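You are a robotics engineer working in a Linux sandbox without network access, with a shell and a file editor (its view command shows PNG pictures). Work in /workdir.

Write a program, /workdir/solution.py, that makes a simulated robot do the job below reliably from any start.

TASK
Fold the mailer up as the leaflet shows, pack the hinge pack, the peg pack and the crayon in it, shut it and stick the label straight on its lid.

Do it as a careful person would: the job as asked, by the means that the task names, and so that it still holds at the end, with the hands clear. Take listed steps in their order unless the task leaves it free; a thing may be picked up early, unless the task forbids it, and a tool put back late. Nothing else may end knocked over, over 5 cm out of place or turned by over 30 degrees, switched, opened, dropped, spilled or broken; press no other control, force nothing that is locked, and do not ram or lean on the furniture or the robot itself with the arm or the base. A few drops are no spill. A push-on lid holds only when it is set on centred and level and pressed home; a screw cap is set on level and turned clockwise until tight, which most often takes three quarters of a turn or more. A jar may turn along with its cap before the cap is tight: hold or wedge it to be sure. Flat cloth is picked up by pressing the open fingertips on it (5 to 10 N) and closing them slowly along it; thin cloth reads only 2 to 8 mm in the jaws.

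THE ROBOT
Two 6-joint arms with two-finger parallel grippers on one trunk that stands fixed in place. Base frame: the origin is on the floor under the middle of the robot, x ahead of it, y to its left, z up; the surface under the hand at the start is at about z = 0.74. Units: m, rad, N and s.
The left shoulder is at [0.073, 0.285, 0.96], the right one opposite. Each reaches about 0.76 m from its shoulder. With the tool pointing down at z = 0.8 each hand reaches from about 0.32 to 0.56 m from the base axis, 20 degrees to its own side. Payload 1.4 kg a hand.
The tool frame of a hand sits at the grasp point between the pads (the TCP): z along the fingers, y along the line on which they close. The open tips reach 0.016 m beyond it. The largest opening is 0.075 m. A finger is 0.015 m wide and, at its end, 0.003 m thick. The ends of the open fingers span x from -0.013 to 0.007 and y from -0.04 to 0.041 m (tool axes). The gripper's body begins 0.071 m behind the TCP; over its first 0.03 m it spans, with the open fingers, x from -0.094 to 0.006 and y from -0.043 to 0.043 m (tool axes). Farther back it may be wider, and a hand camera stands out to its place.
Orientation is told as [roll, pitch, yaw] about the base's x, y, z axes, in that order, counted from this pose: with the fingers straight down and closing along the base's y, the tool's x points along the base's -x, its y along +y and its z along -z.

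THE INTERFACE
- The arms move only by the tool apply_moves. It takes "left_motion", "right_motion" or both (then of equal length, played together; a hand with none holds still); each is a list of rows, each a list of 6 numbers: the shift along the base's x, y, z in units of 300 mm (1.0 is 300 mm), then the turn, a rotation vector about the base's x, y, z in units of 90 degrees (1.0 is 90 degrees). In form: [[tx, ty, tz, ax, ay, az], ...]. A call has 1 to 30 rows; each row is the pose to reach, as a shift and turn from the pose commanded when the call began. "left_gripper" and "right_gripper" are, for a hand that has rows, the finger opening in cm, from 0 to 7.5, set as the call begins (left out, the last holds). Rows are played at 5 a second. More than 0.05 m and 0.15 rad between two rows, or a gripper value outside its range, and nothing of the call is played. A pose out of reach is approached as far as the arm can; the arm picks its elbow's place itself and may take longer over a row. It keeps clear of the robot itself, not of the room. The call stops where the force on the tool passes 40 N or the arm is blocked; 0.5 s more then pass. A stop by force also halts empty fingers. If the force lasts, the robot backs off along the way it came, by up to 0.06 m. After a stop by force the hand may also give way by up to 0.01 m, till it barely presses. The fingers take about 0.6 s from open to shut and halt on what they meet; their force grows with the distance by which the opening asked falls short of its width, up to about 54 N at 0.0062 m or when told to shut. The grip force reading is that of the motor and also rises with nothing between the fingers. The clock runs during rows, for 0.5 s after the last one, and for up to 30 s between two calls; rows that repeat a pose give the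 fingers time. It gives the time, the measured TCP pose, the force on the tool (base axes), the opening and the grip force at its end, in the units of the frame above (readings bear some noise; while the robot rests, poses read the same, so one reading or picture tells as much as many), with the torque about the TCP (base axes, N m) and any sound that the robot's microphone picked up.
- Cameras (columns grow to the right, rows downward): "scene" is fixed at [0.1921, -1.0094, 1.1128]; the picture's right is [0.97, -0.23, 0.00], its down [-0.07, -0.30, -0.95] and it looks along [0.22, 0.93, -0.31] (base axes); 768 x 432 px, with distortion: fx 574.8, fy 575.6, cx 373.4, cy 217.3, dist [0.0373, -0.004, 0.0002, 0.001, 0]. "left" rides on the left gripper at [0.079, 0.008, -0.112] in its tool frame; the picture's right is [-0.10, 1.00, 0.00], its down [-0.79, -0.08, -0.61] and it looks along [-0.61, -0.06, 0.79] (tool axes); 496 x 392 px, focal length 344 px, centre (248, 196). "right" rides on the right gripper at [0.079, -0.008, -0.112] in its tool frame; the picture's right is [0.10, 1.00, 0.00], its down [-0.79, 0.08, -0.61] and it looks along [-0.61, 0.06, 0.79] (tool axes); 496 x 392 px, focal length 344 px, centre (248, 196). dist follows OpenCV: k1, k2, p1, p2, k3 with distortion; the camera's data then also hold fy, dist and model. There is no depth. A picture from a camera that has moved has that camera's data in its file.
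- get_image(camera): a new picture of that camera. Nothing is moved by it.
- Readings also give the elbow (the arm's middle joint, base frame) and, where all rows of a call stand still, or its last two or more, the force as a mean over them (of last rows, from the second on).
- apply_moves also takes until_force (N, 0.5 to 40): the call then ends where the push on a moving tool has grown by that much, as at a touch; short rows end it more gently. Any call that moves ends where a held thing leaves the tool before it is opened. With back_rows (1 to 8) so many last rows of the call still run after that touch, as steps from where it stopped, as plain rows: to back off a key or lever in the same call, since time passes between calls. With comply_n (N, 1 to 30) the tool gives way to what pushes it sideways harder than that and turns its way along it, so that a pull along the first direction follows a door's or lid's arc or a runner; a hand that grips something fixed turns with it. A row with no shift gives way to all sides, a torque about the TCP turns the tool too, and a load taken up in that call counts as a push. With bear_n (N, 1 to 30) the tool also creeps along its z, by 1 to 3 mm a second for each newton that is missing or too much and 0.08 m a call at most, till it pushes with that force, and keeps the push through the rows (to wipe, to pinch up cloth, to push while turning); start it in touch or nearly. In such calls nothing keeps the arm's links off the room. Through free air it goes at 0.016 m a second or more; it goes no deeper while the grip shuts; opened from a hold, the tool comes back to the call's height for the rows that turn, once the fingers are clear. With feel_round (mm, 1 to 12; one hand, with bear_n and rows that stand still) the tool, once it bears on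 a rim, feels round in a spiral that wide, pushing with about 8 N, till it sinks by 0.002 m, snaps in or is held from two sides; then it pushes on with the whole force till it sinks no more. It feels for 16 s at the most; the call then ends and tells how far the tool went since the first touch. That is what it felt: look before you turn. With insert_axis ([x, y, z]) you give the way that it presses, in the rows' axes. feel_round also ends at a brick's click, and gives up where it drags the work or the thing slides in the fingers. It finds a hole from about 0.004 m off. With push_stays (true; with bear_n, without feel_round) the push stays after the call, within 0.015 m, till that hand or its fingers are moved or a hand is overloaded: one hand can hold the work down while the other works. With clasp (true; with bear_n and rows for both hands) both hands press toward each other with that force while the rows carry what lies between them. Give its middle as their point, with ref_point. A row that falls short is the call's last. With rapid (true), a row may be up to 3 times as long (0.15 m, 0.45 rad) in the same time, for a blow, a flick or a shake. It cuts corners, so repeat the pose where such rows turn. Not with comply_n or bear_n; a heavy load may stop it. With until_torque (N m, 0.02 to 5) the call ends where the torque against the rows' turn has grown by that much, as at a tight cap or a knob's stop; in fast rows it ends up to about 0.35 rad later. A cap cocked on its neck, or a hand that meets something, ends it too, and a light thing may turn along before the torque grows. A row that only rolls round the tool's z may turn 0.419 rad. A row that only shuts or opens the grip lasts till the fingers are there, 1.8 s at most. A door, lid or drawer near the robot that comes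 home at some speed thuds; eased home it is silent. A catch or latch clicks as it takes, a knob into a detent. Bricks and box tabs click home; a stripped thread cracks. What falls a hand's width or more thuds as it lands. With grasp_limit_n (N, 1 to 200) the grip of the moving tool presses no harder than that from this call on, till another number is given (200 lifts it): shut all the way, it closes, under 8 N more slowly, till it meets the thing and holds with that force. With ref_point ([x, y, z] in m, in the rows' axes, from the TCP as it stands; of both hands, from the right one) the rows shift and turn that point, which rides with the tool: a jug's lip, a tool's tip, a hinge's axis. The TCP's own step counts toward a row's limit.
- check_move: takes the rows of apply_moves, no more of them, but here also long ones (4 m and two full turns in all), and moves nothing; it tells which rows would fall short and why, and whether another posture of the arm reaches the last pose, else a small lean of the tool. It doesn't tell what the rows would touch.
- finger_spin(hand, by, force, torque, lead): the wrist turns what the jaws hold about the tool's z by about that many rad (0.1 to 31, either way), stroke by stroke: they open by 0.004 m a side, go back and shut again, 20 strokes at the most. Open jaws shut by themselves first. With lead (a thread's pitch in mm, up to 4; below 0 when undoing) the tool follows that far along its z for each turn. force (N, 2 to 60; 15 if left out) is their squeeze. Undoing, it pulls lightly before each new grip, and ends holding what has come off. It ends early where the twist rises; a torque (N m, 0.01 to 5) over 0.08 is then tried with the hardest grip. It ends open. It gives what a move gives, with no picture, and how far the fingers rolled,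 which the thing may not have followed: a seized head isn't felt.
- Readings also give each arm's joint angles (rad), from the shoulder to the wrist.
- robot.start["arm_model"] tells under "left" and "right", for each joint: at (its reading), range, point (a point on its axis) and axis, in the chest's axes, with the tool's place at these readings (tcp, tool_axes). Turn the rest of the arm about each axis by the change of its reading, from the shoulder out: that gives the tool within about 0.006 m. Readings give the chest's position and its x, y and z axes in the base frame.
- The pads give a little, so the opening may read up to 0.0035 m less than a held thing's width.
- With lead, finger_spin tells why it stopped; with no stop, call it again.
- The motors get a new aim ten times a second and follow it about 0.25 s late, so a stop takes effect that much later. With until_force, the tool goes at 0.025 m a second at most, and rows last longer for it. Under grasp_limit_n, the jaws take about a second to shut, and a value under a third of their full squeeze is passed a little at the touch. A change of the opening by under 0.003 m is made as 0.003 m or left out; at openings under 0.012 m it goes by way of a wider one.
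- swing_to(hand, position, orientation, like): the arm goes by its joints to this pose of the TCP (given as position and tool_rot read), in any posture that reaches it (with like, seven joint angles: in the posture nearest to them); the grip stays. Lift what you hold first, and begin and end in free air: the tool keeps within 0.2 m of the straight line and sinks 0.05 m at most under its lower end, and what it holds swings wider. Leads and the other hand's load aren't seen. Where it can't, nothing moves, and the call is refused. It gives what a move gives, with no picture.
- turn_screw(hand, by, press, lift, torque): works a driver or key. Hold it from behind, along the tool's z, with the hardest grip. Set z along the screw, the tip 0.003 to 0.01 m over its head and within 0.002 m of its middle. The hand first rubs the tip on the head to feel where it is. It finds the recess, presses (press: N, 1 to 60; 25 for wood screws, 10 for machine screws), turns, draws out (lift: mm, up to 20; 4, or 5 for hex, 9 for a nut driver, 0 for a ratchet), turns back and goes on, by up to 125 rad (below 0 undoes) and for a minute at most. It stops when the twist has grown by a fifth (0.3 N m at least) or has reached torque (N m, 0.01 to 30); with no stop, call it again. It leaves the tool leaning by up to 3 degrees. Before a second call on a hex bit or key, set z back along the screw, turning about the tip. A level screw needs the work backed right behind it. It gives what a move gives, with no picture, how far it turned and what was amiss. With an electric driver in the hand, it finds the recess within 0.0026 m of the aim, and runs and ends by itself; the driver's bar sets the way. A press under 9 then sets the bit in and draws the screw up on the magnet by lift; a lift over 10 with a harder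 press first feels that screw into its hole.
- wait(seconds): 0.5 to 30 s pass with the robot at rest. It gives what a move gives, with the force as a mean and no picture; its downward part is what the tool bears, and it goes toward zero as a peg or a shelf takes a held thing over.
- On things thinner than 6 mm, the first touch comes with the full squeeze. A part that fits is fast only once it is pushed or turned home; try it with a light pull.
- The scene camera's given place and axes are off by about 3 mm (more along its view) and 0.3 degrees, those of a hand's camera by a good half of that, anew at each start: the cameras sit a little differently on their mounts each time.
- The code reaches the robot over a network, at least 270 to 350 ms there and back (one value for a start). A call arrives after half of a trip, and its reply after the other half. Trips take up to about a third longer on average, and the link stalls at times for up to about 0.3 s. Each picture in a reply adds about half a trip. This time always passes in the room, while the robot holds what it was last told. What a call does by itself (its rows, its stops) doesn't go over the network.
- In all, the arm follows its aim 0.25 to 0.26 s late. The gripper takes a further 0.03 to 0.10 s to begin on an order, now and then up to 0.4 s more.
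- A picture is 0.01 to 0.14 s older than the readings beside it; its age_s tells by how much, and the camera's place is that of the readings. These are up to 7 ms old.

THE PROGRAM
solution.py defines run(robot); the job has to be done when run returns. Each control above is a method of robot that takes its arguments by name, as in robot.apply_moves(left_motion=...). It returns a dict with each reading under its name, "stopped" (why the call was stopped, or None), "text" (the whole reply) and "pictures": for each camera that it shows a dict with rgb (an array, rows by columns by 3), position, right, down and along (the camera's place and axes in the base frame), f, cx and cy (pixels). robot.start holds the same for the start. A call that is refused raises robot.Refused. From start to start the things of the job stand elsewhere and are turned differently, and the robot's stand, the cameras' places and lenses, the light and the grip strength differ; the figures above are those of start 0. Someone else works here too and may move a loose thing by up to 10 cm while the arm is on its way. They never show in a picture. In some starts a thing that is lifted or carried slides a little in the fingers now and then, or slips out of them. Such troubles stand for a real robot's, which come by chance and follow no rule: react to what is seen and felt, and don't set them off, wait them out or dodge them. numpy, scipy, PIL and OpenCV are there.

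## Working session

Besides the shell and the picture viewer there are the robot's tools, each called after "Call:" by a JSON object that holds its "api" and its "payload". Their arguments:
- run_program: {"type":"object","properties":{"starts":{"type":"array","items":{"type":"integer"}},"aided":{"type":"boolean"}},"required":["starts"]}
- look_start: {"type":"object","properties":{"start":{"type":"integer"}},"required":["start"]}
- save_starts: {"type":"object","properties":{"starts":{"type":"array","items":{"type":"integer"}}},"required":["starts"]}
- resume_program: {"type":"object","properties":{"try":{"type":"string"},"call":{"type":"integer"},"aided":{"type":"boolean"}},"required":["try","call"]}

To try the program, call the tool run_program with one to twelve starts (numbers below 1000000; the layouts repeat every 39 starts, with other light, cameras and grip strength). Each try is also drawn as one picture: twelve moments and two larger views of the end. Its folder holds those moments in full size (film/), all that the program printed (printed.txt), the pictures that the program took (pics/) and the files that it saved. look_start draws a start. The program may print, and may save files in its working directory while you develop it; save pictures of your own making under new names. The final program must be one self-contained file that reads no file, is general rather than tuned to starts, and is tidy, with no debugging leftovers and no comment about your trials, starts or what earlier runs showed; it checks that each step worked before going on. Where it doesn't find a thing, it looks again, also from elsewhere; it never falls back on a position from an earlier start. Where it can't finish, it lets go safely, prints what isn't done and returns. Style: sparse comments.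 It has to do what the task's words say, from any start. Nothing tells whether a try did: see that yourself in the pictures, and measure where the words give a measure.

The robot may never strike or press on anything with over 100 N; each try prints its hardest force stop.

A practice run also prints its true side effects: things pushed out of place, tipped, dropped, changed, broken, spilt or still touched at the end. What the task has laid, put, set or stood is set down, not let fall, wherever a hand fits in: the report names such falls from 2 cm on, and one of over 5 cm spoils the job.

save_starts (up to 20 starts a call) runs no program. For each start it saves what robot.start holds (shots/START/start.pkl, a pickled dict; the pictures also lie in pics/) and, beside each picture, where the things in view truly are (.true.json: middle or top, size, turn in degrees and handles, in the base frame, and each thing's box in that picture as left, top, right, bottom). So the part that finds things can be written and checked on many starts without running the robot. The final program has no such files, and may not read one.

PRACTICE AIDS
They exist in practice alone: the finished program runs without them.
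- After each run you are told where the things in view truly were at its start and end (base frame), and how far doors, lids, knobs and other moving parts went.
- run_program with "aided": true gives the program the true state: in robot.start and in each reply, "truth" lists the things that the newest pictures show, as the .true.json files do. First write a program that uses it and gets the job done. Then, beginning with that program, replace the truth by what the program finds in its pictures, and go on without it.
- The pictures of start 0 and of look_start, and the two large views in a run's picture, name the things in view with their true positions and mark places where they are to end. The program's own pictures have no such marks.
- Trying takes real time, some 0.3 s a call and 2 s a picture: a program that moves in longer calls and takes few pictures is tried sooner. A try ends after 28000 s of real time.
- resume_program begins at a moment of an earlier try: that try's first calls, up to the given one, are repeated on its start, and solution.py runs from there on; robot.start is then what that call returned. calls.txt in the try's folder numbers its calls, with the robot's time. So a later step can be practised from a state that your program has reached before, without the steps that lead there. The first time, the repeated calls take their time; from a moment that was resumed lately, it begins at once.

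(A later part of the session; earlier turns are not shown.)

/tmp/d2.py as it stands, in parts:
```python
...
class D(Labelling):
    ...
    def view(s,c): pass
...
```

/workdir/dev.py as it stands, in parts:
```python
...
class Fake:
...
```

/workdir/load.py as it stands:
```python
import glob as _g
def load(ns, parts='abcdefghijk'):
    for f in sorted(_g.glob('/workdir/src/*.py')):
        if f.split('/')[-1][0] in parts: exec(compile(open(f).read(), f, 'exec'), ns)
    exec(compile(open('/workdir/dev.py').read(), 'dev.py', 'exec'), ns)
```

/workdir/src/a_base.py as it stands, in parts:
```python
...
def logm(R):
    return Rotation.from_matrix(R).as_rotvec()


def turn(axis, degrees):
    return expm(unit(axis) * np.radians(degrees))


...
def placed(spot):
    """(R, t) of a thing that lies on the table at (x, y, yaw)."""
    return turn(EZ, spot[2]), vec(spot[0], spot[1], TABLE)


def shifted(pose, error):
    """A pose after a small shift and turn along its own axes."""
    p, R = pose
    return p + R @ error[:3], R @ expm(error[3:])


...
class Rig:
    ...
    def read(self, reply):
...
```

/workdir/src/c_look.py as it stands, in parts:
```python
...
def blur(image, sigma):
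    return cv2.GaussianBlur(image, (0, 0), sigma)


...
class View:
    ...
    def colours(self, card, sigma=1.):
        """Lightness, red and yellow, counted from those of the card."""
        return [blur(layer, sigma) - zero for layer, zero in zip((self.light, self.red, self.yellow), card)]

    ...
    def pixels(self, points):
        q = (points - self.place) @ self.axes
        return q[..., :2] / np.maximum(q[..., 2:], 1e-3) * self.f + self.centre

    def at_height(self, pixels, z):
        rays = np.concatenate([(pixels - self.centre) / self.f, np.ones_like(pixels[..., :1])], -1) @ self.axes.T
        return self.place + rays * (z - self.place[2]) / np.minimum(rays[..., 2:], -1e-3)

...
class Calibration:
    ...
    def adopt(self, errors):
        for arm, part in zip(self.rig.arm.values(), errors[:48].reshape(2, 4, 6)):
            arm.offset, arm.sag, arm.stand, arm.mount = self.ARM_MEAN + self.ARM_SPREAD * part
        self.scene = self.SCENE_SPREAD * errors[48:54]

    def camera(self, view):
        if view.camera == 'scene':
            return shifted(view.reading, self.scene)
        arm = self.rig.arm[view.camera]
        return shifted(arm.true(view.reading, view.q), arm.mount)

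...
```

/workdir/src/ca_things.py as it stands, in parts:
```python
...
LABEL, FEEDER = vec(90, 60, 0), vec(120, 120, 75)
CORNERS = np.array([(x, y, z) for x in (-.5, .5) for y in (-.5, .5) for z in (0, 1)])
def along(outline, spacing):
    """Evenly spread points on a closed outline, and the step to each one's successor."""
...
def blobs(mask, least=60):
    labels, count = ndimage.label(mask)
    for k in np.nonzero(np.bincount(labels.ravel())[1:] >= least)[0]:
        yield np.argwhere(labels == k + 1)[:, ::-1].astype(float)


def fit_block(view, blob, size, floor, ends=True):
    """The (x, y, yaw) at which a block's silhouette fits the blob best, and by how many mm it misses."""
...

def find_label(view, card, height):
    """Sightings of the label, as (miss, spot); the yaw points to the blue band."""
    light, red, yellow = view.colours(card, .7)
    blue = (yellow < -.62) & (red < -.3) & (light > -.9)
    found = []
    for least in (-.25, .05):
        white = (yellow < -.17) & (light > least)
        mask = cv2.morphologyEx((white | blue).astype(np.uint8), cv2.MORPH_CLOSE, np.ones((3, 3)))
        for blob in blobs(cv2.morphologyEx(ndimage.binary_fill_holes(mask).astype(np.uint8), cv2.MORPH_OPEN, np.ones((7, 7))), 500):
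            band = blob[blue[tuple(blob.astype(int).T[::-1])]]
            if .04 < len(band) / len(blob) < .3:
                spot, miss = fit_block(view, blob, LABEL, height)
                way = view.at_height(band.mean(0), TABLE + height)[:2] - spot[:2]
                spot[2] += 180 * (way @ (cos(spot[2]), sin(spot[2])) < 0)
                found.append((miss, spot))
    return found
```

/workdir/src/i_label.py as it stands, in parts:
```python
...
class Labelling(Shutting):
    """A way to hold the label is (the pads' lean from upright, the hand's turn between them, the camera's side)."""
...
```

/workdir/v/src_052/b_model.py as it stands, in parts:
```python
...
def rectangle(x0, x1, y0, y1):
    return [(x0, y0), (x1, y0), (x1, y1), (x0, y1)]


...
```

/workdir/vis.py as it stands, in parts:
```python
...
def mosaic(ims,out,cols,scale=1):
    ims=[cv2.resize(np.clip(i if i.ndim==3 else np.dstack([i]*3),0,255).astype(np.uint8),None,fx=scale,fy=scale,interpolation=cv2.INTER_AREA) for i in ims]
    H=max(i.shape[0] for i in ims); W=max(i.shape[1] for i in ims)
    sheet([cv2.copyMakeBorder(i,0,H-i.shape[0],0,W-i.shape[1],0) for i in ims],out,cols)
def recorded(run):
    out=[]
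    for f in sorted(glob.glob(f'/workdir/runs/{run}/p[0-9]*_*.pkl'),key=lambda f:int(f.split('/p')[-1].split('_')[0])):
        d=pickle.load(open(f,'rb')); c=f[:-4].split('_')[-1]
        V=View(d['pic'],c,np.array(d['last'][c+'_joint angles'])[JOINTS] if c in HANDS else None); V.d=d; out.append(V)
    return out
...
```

View /workdir/v/m.png

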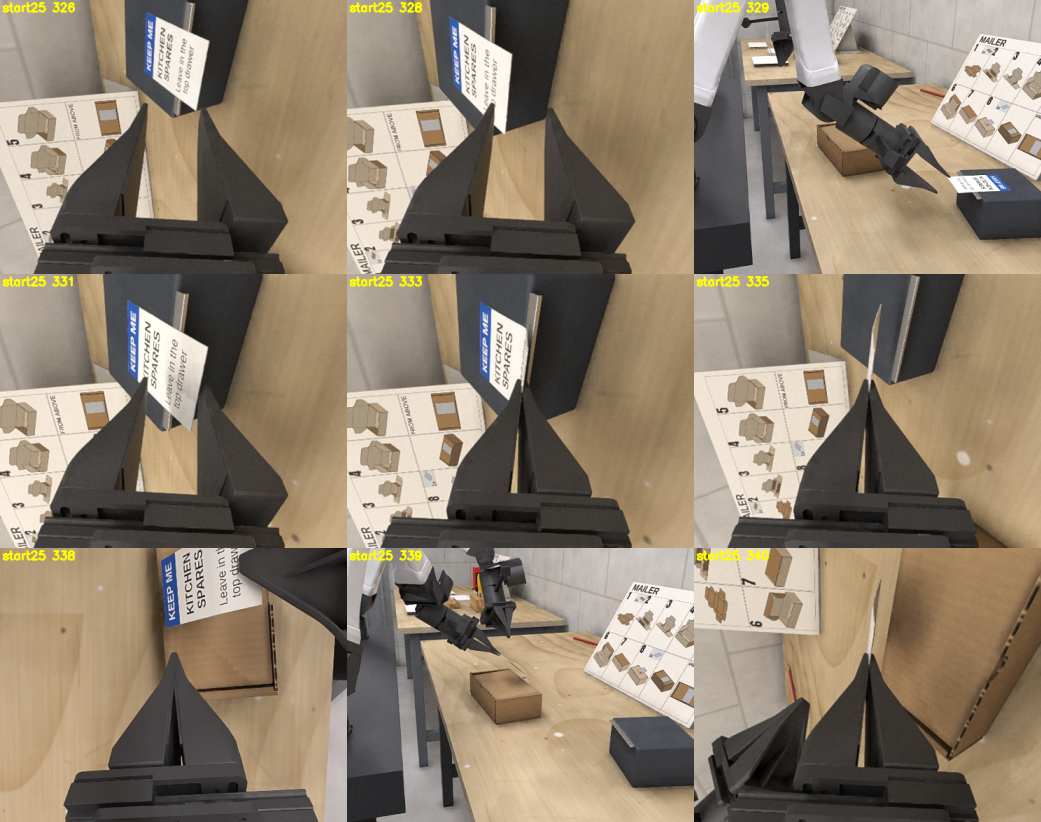

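```bash
cd /workdir && python - <<'EOF'
p='src/ca_things.py'; s=open(p).read()
old=s[s.index("def find_label("):]
new='''def label_blobs(view, card):
    """The pixels of each white patch with a blue band, and those of the band."""
    light, red, yellow = view.colours(card, .7)
    blue = (yellow < -.62) & (red < -.3) & (light > -.9)
    for least in (-.25, .05):
        white = (yellow < -.17) & (light > least)
        mask = cv2.morphologyEx((white | blue).astype(np.uint8), cv2.MORPH_CLOSE, np.ones((3, 3)))
        mask = ndimage.binary_fill_holes(np.pad(mask, ((1, 0), (0, 0)), constant_values=1))[1:]
        for blob in blobs(cv2.morphologyEx(mask.astype(np.uint8), cv2.MORPH_OPEN, np.ones((7, 7))), 500):
            band = blob[blue[tuple(blob.astype(int).T[::-1])]]
            if .04 < len(band) / len(blob) < .4:
                yield blob, band


def find_label(view, card, height):
    """Sightings of the label lying level, as (miss, spot); the yaw points to the blue band."""
    found = []
    for blob, band in label_blobs(view, card):
        spot, miss = fit_block(view, blob, LABEL, height)
        way = view.at_height(band.mean(0), TABLE + height)[:2] - spot[:2]
        spot[2] += 180 * (way @ (cos(spot[2]), sin(spot[2])) < 0)
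        found.append((miss, spot))
    return found


def fit_label(view, card, pose, hidden=0):
    """The label's (middle, axes) near a guess, but for so much of its white end; None if the view does not show it."""
    points, steps = along(rectangle(-LABEL[0] / 2, LABEL[0] / 2, -LABEL[1] / 2, LABEL[1] / 2), 3)
    keep = (points[:, 0] >= hidden - LABEL[0] / 2) & (abs(points) < LABEL[:2] / 2 - 3).any(1)
    points, spread = np.c_[points[keep], np.zeros(keep.sum())], np.r_[[12.] * 3, np.radians([4, 5, 8])]
    fits = [(1.2, None)]
    for blob, _ in label_blobs(view, card):
        inside = np.zeros(view.light.shape, np.uint8)
        cv2.fillConvexPoly(inside, cv2.convexHull(blob.astype(np.int32)), 1)
        beyond = blur(ndimage.distance_transform_edt(1 - inside) - ndimage.distance_transform_edt(inside) + inside - .5, .8)

        def misses(x):
            p, R = shifted(pose, x * spread)
            return np.r_[ndimage.map_coordinates(beyond, view.pixels(points @ R.T + p).T[::-1], order=1, mode='nearest') / 2, x]

        x = least_squares(misses, least_squares(misses, np.zeros(6)).x, loss='soft_l1', f_scale=.5).x
        fits.append((np.sqrt(np.mean(misses(x) ** 2)), shifted(pose, x * spread)))
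    return min(fits, key=lambda fit: fit[0])[1]
'''
s=s.replace(old,new)
open(p,'w').write(s)
EOF
cat > /tmp/lb.py <<'EOF'
exec(open('/workdir/vis.py').read())
ck=pickle.load(open('/workdir/runs/060_start25/ck_hover.pkl','rb'))
class F(Fake):
    def __init__(z): Fake.__init__(z,25); z.start=dict(z.start,**ck['start'])
j=Labelling(F()); j.__dict__.update(ck['job']); j.calibration.adopt(j.errors_); ims=[]
for V in recorded('060_start25'):
    n=V.d['n']
    if n not in(324,326,328,331,338): continue
    V.place,V.axes=j.calibration.camera(V)
    if n<338: R,t=placed(j.blocks['label'][0]); pose=(t+75*EZ,R); hid=0
    else: R=j.R@turn(EZ,90)@turn(EY,42); pose=(j.t+j.R@vec(0,47.5,80)-45*R[:,0],R); hid=25
    f=fit_label(V,j.card[V.camera],pose,hid)
    if f is None: print(n,None); continue
    print(n,f[0],'shift',pose[1].T@(f[0]-pose[0]),np.degrees(logm(pose[1].T@f[1])))
    im=V.rgb[...,::-1].copy()
    for P,c in((pose,(0,0,255)),(f,(0,255,0))): cv2.polylines(im,[np.round(V.pixels(CORNERS[[0,2,6,4]]*LABEL@P[1].T+P[0])*8).astype(np.int32)],True,c,1,16,3)
    ims.append(im[:260,100:400])
print(j.spot,j.offset)
mosaic(ims,'v/m.png',3,1.1)
EOF
python /tmp/lb.py
```

```text
324 [ 558.7 -333.5  821.8] shift [-5.2 -0.7  6.8] [-0.3  0.5 -0.7]
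326 [ 557.5 -332.8  819.1] shift [-6.5 -0.1  4.1] [ 0.9 -0.3 -0.1]
328 [ 560.4 -333.9  816.8] shift [-3.5 -0.8  1.8] [ 0.6 -1.  -0.4]
331 [ 560.7 -334.   816.9] shift [-3.2 -0.8  1.9] [ 1.2 -0.3 -0.3]
338 [452.6  -3.  833.9] shift [24.8 -5.3  0.5] [-5.  27.5 -8.3]
[419.4  -1.3 -83.9] [7.5 0.3 0.2]
```

View /workdir/v/m.png

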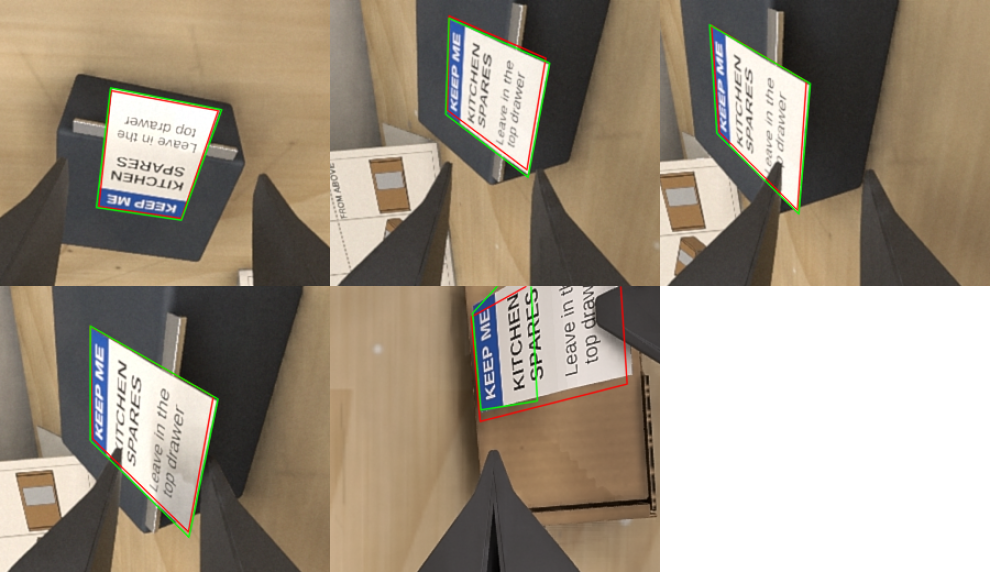

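```bash
cd /workdir && cat > /tmp/lb2.py <<'EOF'
exec(open('/tmp/lb.py').read().split('for V in')[0])
V=[V for V in recorded('060_start25') if V.d['n']==338][0]; V.place,V.axes=j.calibration.camera(V)
l,r,y=V.colours(j.card['left'],.7)
for u,v in((270,60),(300,70),(330,80),(360,85),(300,150),(245,50),(400,30),(150,100)): print(u,v,np.round([l[v,u],r[v,u],y[v,u]],2).tolist())
for b,band in label_blobs(V,j.card['left']): print(len(b),len(band),b.min(0),b.max(0))
print(j.R.T@(V.place-j.t),j.R.T@V.axes[:,2]*10)
EOF
python /tmp/lb2.py
```

```text
270 60 [-0.8100000023841858, -0.07000000029802322, -0.15000000596046448]
300 70 [0.4300000071525574, -0.14000000059604645, -0.2199999988079071]
330 80 [0.5, -0.15000000596046448, -0.23000000417232513]
360 85 [-0.18000000715255737, 0.019999999552965164, -0.019999999552965164]
300 150 [-0.07999999821186066, 0.03999999910593033, 0.05000000074505806]
245 50 [-0.6000000238418579, -0.7799999713897705, -0.9100000262260437]
400 30 [-0.7400000095367432, -0.14000000059604645, -0.25]
150 100 [0.14000000059604645, -0.05000000074505806, -0.03999999910593033]
11984 1378 [229.   0.] [373. 111.]
11682 1378 [231.   0.] [373. 111.]
[-66.3  31.1 303.2] [ -0.5   0.6 -10. ]
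```

```bash
cd /workdir && ls && wc -l src/*.py dev.py && cat solution.py && cat exp.py && cat v/exp_stages.py
```

```text
__pycache__
crop.py
dev.py
devlib.py
dr
dry.py
exp.py
fitk.py
kin.py
lag.py
lg
load.py
mont.py
pics
pp.py
rect.py
res.txt
runs
search.py
shots
show.py
sm
solution.py
src
start0
v
vis.py
   233 src/a_base.py
    55 src/b_model.py
   240 src/c_look.py
   104 src/ca_things.py
    75 src/cb_track.py
   119 src/d_job.py
   108 src/da_survey.py
   125 src/db_carry.py
   143 src/e_drag.py
   393 src/f_fold.py
    33 src/g_pack.py
   118 src/h_shut.py
   125 src/i_label.py
   217 dev.py
  2088 total
import sys; sys.path.insert(0,'/workdir')
from load import load; load(globals())
exec(open('/workdir/exp.py').read())
def run(robot):
    import shutil,traceback; shutil.copytree('/workdir/src','src'); shutil.copy('/workdir/exp.py','exp.py')
    j=begin(robot,Exp,*which(robot))
    try: script(j)
    except Trouble as e: j.rig.robot.log('TROUBLE',e); print('TROUBLE',e)
    except Exception: j.rig.robot.log(traceback.format_exc()); print(traceback.format_exc()[-400:])
CHEAT=False
class Exp(Watch,Labelling): pass
def script(j):
    arm=j.rig.arm['right']; j.sight_label(); ease,way,put=j.label_ways(j.spot)
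    j.rig.robot.log(j.blocks['label'],j.rig.robot.T['label'])
    before,near,pinch,away=j.peeling(way)
    j.go('before',{'right':32},right=j.way(1,before,125),grasp_limit_n=200,rest=2); j.view('right')
    j.go('near',right=near,rest=2); j.view('right'); j.view('scene')
    j.go('in',right=(pinch[0]+near[0]-arm.p+6*EZ,pinch[1]),step=10,rest=1); j.view('right')
    j.go('pinch',{'right':0},rest=2); j.view('right')
    j.go('pull',right=away,step=6,rest=1); j.view('right')
    hover=j.laying(j.spot,put,97-put[0],81,0,20)
    j.go('carry',right=j.way(1,hover,150),rest=1)
    S=j.stance(-1,(.7,0,1),-EX)
    j.run(S,j.way(-1,S(55,40,155),155),'watch',grip=0,rest=2); j.view('left'); j.view('scene'); j.view('right')
    j.rig.robot.log(j.rig.robot.T['label']); save(j,'hover')
CHEAT=False
STOP=None
class Exp(Watch,Labelling): pass
def script(j):
    def A():
        j.bring(True,j.look_at_blank); j.look_at_blank(CLOSE_LOOKS,False)
    def B():
        j.back_ears()
        if j.spot[0]<376: j.raise_back(False)
        j.bring(False,lambda:j.look(sway=25))
    def front(): j.front_wall(); j.front_ears()
    def packed():
        for n in PACKING: j.pack(n)
        j.report()
    stages=dict(survey=j.survey,A=A,B=B,front=front,raised=lambda:j.raise_back(True),box=j.side_walls,packed=packed,shut=j.shut,done=j.label)
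    names=list(stages); at=j.rig.robot.stage
    for n in names[names.index(at)+1 if at else 0:]:
        stages[n](); save(j,n)
        if n==STOP: break
    j.report()
```

```bash
cd /workdir && cat src/a_base.py src/b_model.py
```

```text
"""Folds a roll-end mailer, packs it, shuts it and labels it. Lengths are in mm, angles in degrees."""
import re

import cv2
import numpy as np
from scipy import ndimage
from scipy.optimize import least_squares
from scipy.spatial.distance import cdist
from scipy.spatial.transform import Rotation
from scipy.stats import theilslopes

HANDS = ('left', 'right')
HAND = {-1: 'left', 1: 'right'}
EX, EY, EZ = np.eye(3)
TOOL_DOWN = np.diag([-1., 1., -1.])
JOINTS = [0, 1, 3, 4, 5, 6]
JOINT_STIFFNESS = np.array([68., 72., 80., 14., 15., 9.]) * 1e3
MAX_BEND = .2
TABLE = 740.
TIP = np.array([2., 0., 16.])


class Trouble(Exception):
    """A step could not be done."""


def vec(*a):
    return np.array(a, float)


def unit(v):
    v = np.asarray(v, float)
    return v / np.linalg.norm(v)


def sin(a):
    return np.sin(np.radians(a))


def cos(a):
    return np.cos(np.radians(a))


def wrap(a, period=360):
    return (a + period / 2) % period - period / 2


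def expm(v):
    return cv2.Rodrigues(np.asarray(v, float))[0]


def logm(R):
    return Rotation.from_matrix(R).as_rotvec()


def turn(axis, degrees):
    return expm(unit(axis) * np.radians(degrees))


def tool_axes(lean, camera):
    """Tool axes for a hand that rises from its tips along `lean`, with its camera toward `camera`."""
    z = -unit(lean)
    x = unit(camera - np.dot(camera, z) * z)
    return np.column_stack([x, np.cross(z, x), z])


def placed(spot):
    """(R, t) of a thing that lies on the table at (x, y, yaw)."""
    return turn(EZ, spot[2]), vec(spot[0], spot[1], TABLE)


def shifted(pose, error):
    """A pose after a small shift and turn along its own axes."""
    p, R = pose
    return p + R @ error[:3], R @ expm(error[3:])


class Arm:
    """Kinematics, compliance, errors and latest readings of one arm."""

    def __init__(self, model, chest):
        self.zero = np.array(model['at'])[JOINTS]
        self.limits = np.array(model['range'])[JOINTS]
        self.points = np.array(model['point'])[JOINTS] * 1e3 + chest
        self.axes = np.array([unit(model['axis'][j]) for j in JOINTS])
        self.tcp = np.array(model['tcp']) * 1e3 + chest
        self.tool = Rotation.from_matrix(np.array(model['tool_axes']).T).as_matrix()
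        self.offset, self.sag, self.stand, self.mount = np.zeros((4, 6))
        self.anchor, self.bearing = None, 0.

    def chain(self, q):
        R, t, points, axes = np.eye(3), np.zeros(3), [], []
        for point, axis, angle in zip(self.points, self.axes, q - self.zero):
            points.append(R @ point + t)
            axes.append(R @ axis)
            Q = expm(axis * angle)
            t = t + R @ (point - Q @ point)
            R = R @ Q
        return R @ self.tcp + t, R @ self.tool, np.array(points), np.array(axes)

    def forward(self, q):
        p, R, points, axes = self.chain(q)
        return p, R, np.vstack([np.cross(axes, p - points).T, axes.T])

    def true(self, pose, q):
        """Where something on the hand really is, if it is read at `pose` with joint angles q."""
        p0, R0, points, axes = self.chain(q)
        masses = ((1, 1.2, points[1:3].mean(0)), (2, 1., points[2:4].mean(0)), (3, .5, points[4]),
                  (5, 1., p0 + R0 @ (-44, 0, -120)))
        weight = sum(mass * (np.arange(6) <= link) * (np.cross(EZ, centre - points) * axes).sum(1)
                     for link, mass, centre in masses) * 9.81e-3
        p1, R1, _, _ = self.chain(q + self.offset + self.sag * weight)
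        Q, tilt = R1 @ R0.T, expm(self.stand[3:])
        return points[0] + self.stand[:3] + tilt @ (p1 + Q @ (pose[0] - p0) - points[0]), tilt @ Q @ pose[1]

    def order(self, pose):
        """The command that really brings the hand to `pose`."""
        q, _ = self.inverse(*pose)
        p, R = pose
        for _ in range(2):
            p1, R1 = self.true((p, R), q - self.offset)
            p, R = p + pose[0] - p1, pose[1] @ R1.T @ R
        return p, R

    def inverse(self, p, R):
        """Joint angles for a pose, and how far (rad) they stay inside their limits; below 0 if out of reach."""
        q = vec(np.arctan2(p[1] - self.points[0, 1], p[0] - self.points[0, 0]), .4, 1.5, 1., 1.57, 0.)
        scale = vec(1, 1, 1, 200, 200, 200)
        for _ in range(40):
            p1, R1, J = self.forward(q)
            error = np.r_[p - p1, logm(R @ R1.T)] * scale
            if error @ error < .01:
                return q, (np.array([q - self.offset - self.limits[:, 0], self.limits[:, 1] - q + self.offset])).min()
            J = J * scale[:, None]
            step = J.T @ np.linalg.solve(J @ J.T + 10 * np.eye(6), error)
            q = q + step * min(1, .4 / abs(step).max())
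        return q, -1.

    def slack(self, *poses):
        """Least room (degrees) left to the joints at these poses, with a little reach to spare."""
        spare = [(p + 12 * unit(p - self.points[1]), R) for p, R in poses]
        return np.degrees(min(self.inverse(p, R)[1] for p, R in spare))

    def loaded(self, p, R, force, point):
        """The command under which the soft arm rests at (p, R) while it pushes with `force` at `point`."""
        q, _ = self.inverse(p, R)
        p0, R0, J = self.forward(q)
        bend = J.T @ np.r_[force, np.cross(point - p, force)] / JOINT_STIFFNESS
        p1, R1, _ = self.forward(q + bend * min(1, MAX_BEND / max(abs(bend).max(), 1e-9)))
        return p + p1 - p0, R1 @ R0.T @ R

    def between(self, start, end):
        """Poses on the way from one pose to another, along which the wrist turns the way that it can."""
        q0, q1 = self.inverse(*start)[0], self.inverse(*end)[0]
        return [(start[0] + (end[0] - start[0]) * k, self.chain(q0 + (q1 - q0) * k)[1]) for k in (.25, .5, .75)]

    @property
    def tip(self):
        return self.p + self.R @ TIP


class Rig:
    """Absolute moves on top of the robot's relative rows."""

    def __init__(self, robot):
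        self.robot, self.clicks = robot, 0
        chest = np.array(robot.start['chest position']) * 1e3
        self.arm = {h: Arm(robot.start['arm_model'][h], chest) for h in HANDS}
        self.read(robot.start)
        for arm in self.arm.values():
            arm.sent, arm.aim = arm.reading, (arm.p, arm.R)

    def read(self, reply):
        self.reply = reply
        for h, arm in self.arm.items():
            arm.reading = (np.array(reply[h + '_position']) * 1e3,
                           Rotation.from_euler('xyz', reply[h + '_tool_rot']).as_matrix() @ TOOL_DOWN)
            arm.q = np.array(reply[h + '_joint angles'])[JOINTS]
            arm.p, arm.R = arm.true(arm.reading, arm.q)
            arm.force = np.array(reply[h + '_force'])
            arm.torque = np.array(reply[h + '_wrist_torque']) * 1e3
            arm.width = reply[h + '_gripper_width'] * 1e3

    def move(self, paths, step=40., spin=7.5, rest=0, grip=None, retries=2, **options):
        """Plays one list of poses per hand, in step with each other. Returns False if the move fell short."""
        paths = {h: p if isinstance(p, list) else [p] for h, p in paths.items()}
        for h, opening in (grip or {}).items():
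            paths.setdefault(h, [self.arm[h].aim])
            options[h + '_gripper'] = float(opening) / 10
        rows = {h: [self.arm[h].aim] for h in paths}
        for i in range(max(map(len, paths.values()))):
            legs = {}
            for h, path in paths.items():
                (p0, R0), (p1, R1) = rows[h][-1], path[min(i, len(path) - 1)]
                legs[h] = (p0, R0, p1 - p0, logm(R1 @ R0.T))
            n = int(max(max(np.linalg.norm(d) / step, np.degrees(np.linalg.norm(w)) / spin)
                        for _, _, d, w in legs.values()) - 1e-3) + 1
            for h, (p0, R0, d, w) in legs.items():
                rows[h] += [(p0 + d * k / n, expm(w * k / n) @ R0) for k in range(1, n + 1)]
        rows = {h: r[1:] + r[-1:] * rest for h, r in rows.items()}
        for first in range(0, len(next(iter(rows.values()))), 30):
            call = dict(options)
            for h in rows:
                arm, part = self.arm[h], rows[h][first:first + 30]
                (p0, R0), orders = arm.sent, [arm.order(pose) for pose in part]
                call[h + '_motion'] = [np.r_[(p - p0) / 300, logm(R @ R0.T) / (np.pi / 2)].tolist() for p, R in orders]
                arm.aim, arm.sent = part[-1], orders[-1]
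            self.read(self.robot.apply_moves(**call))
            self.clicks += self.reply.get('heard', '').count('click')
            stopped = self.reply['stopped']
            if stopped or any('out of reach' in key for key in self.reply):
                row = re.search(r'row (\d+)', stopped or '')
                done = first + (int(row[1]) if row else len(part)) - 1
                self.undone = {h: rows[h][done:] if h in rows else [self.arm[h].aim] for h in (HANDS if stopped else rows)}
                for h in self.undone:
                    self.halt(h)
                if not stopped or not retries:
                    return False
                return self.move(self.undone, step, spin, retries=retries - 1, **options)
        return True

    def halt(self, hand):
        """A move that falls short leaves the commanded pose unknown; this makes it the measured one."""
        arm, reply = self.arm[hand], self.reply
        arm.sent, arm.aim = arm.reading, (arm.p, arm.R)
        try:
            self.read(self.robot.swing_to(hand=hand, position=list(reply[hand + '_position']),
                                          orientation=list(reply[hand + '_tool_rot']), like=list(reply[hand + '_joint angles'])))
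        except self.robot.Refused:
            pass

    def wait(self, seconds):
        self.read(self.robot.wait(seconds=seconds))


# The blank lies in the box frame: origin on the table under the middle of the base, x to the right, y toward the lid.
CARD = 3.
BASE_X, BASE_Y = 98.3, 54.1
WALL = 57.4
EAR_X, EAR = 94.9, 49.1
TOP_X, INNER_X, EDGE_X = 156.4, 163.1, 219.5
LID_X, LID_Y, TUCK_Y, END_Y = 87., 112.1, 216.8, 268.


def rectangle(x0, x1, y0, y1):
    return [(x0, y0), (x1, y0), (x1, y1), (x0, y1)]


def make_panels():
    """name -> (parent, point on the crease, axis about which it folds up, outline)"""
    def both(half):
        return half + [(-x, y) for x, y in half[::-1]]

    panels = {
        'base': (None, (0, 0), EX, rectangle(-BASE_X, BASE_X, -BASE_Y, BASE_Y)),
        'front': ('base', (0, -BASE_Y), -EX, rectangle(-EAR_X, EAR_X, -BASE_Y - WALL, -BASE_Y)),
        'back': ('base', (0, BASE_Y), EX, rectangle(-EAR_X, EAR_X, BASE_Y, LID_Y)),
        'lid': ('back', (0, LID_Y), EX, rectangle(-LID_X, LID_X, LID_Y, TUCK_Y)),
        'tuck': ('lid', (0, TUCK_Y), EX, both([(82, TUCK_Y), (82, 248), (76, 262), (62, END_Y)])),
    }
    for s in (-1, 1):
        def side(parent, x, outline):
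            return parent, (s * x, 0), -s * EY, [(s * u, v) for u, v in outline]
        ear = [(EAR_X, 57), (141, 57.5), (144, 60), (144, 94), (120, 108), (EAR_X, 110)]
        panels['outer', s] = side('base', BASE_X, rectangle(BASE_X, TOP_X, -55.5, 55.5))
        panels['top', s] = side(('outer', s), TOP_X, rectangle(TOP_X, INNER_X, -52, 52))
        panels['inner', s] = side(('top', s), INNER_X, [(INNER_X, -52), (EDGE_X, -49), (EDGE_X, 49), (INNER_X, 52)])
        panels['front ear', s] = side('front', EAR_X, [(x, -y) for x, y in ear])
        panels['back ear', s] = side('back', EAR_X, ear)
        panels['wing', s] = side('lid', LID_X, [(LID_X, 114), (110, 122), (125, 140), (135.5, 160), (135.5, 192),
                                                (LID_X, 208)])
    return panels


PANELS = make_panels()
OUTLINES = [outline for _, _, _, outline in PANELS.values()]
SLOTS = [rectangle(sx * 89.4, sx * 93.8, sy * 17, sy * 40) for sx in (-1, 1) for sy in (-1, 1)]


def fold(angles):
    """name -> (R, t): what carries each panel from the flat blank to its folded place."""
    placed = {None: (np.eye(3), np.zeros(3))}
    for name, (parent, (x, y), axis, _) in PANELS.items():
        R, t = placed[parent]
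        Q, pivot = turn(axis, angles.get(name, 0.)), vec(x, y, CARD / 2)
        placed[name] = (R @ Q, t + R @ (pivot - Q @ pivot))
    del placed[None]
    return placed
```

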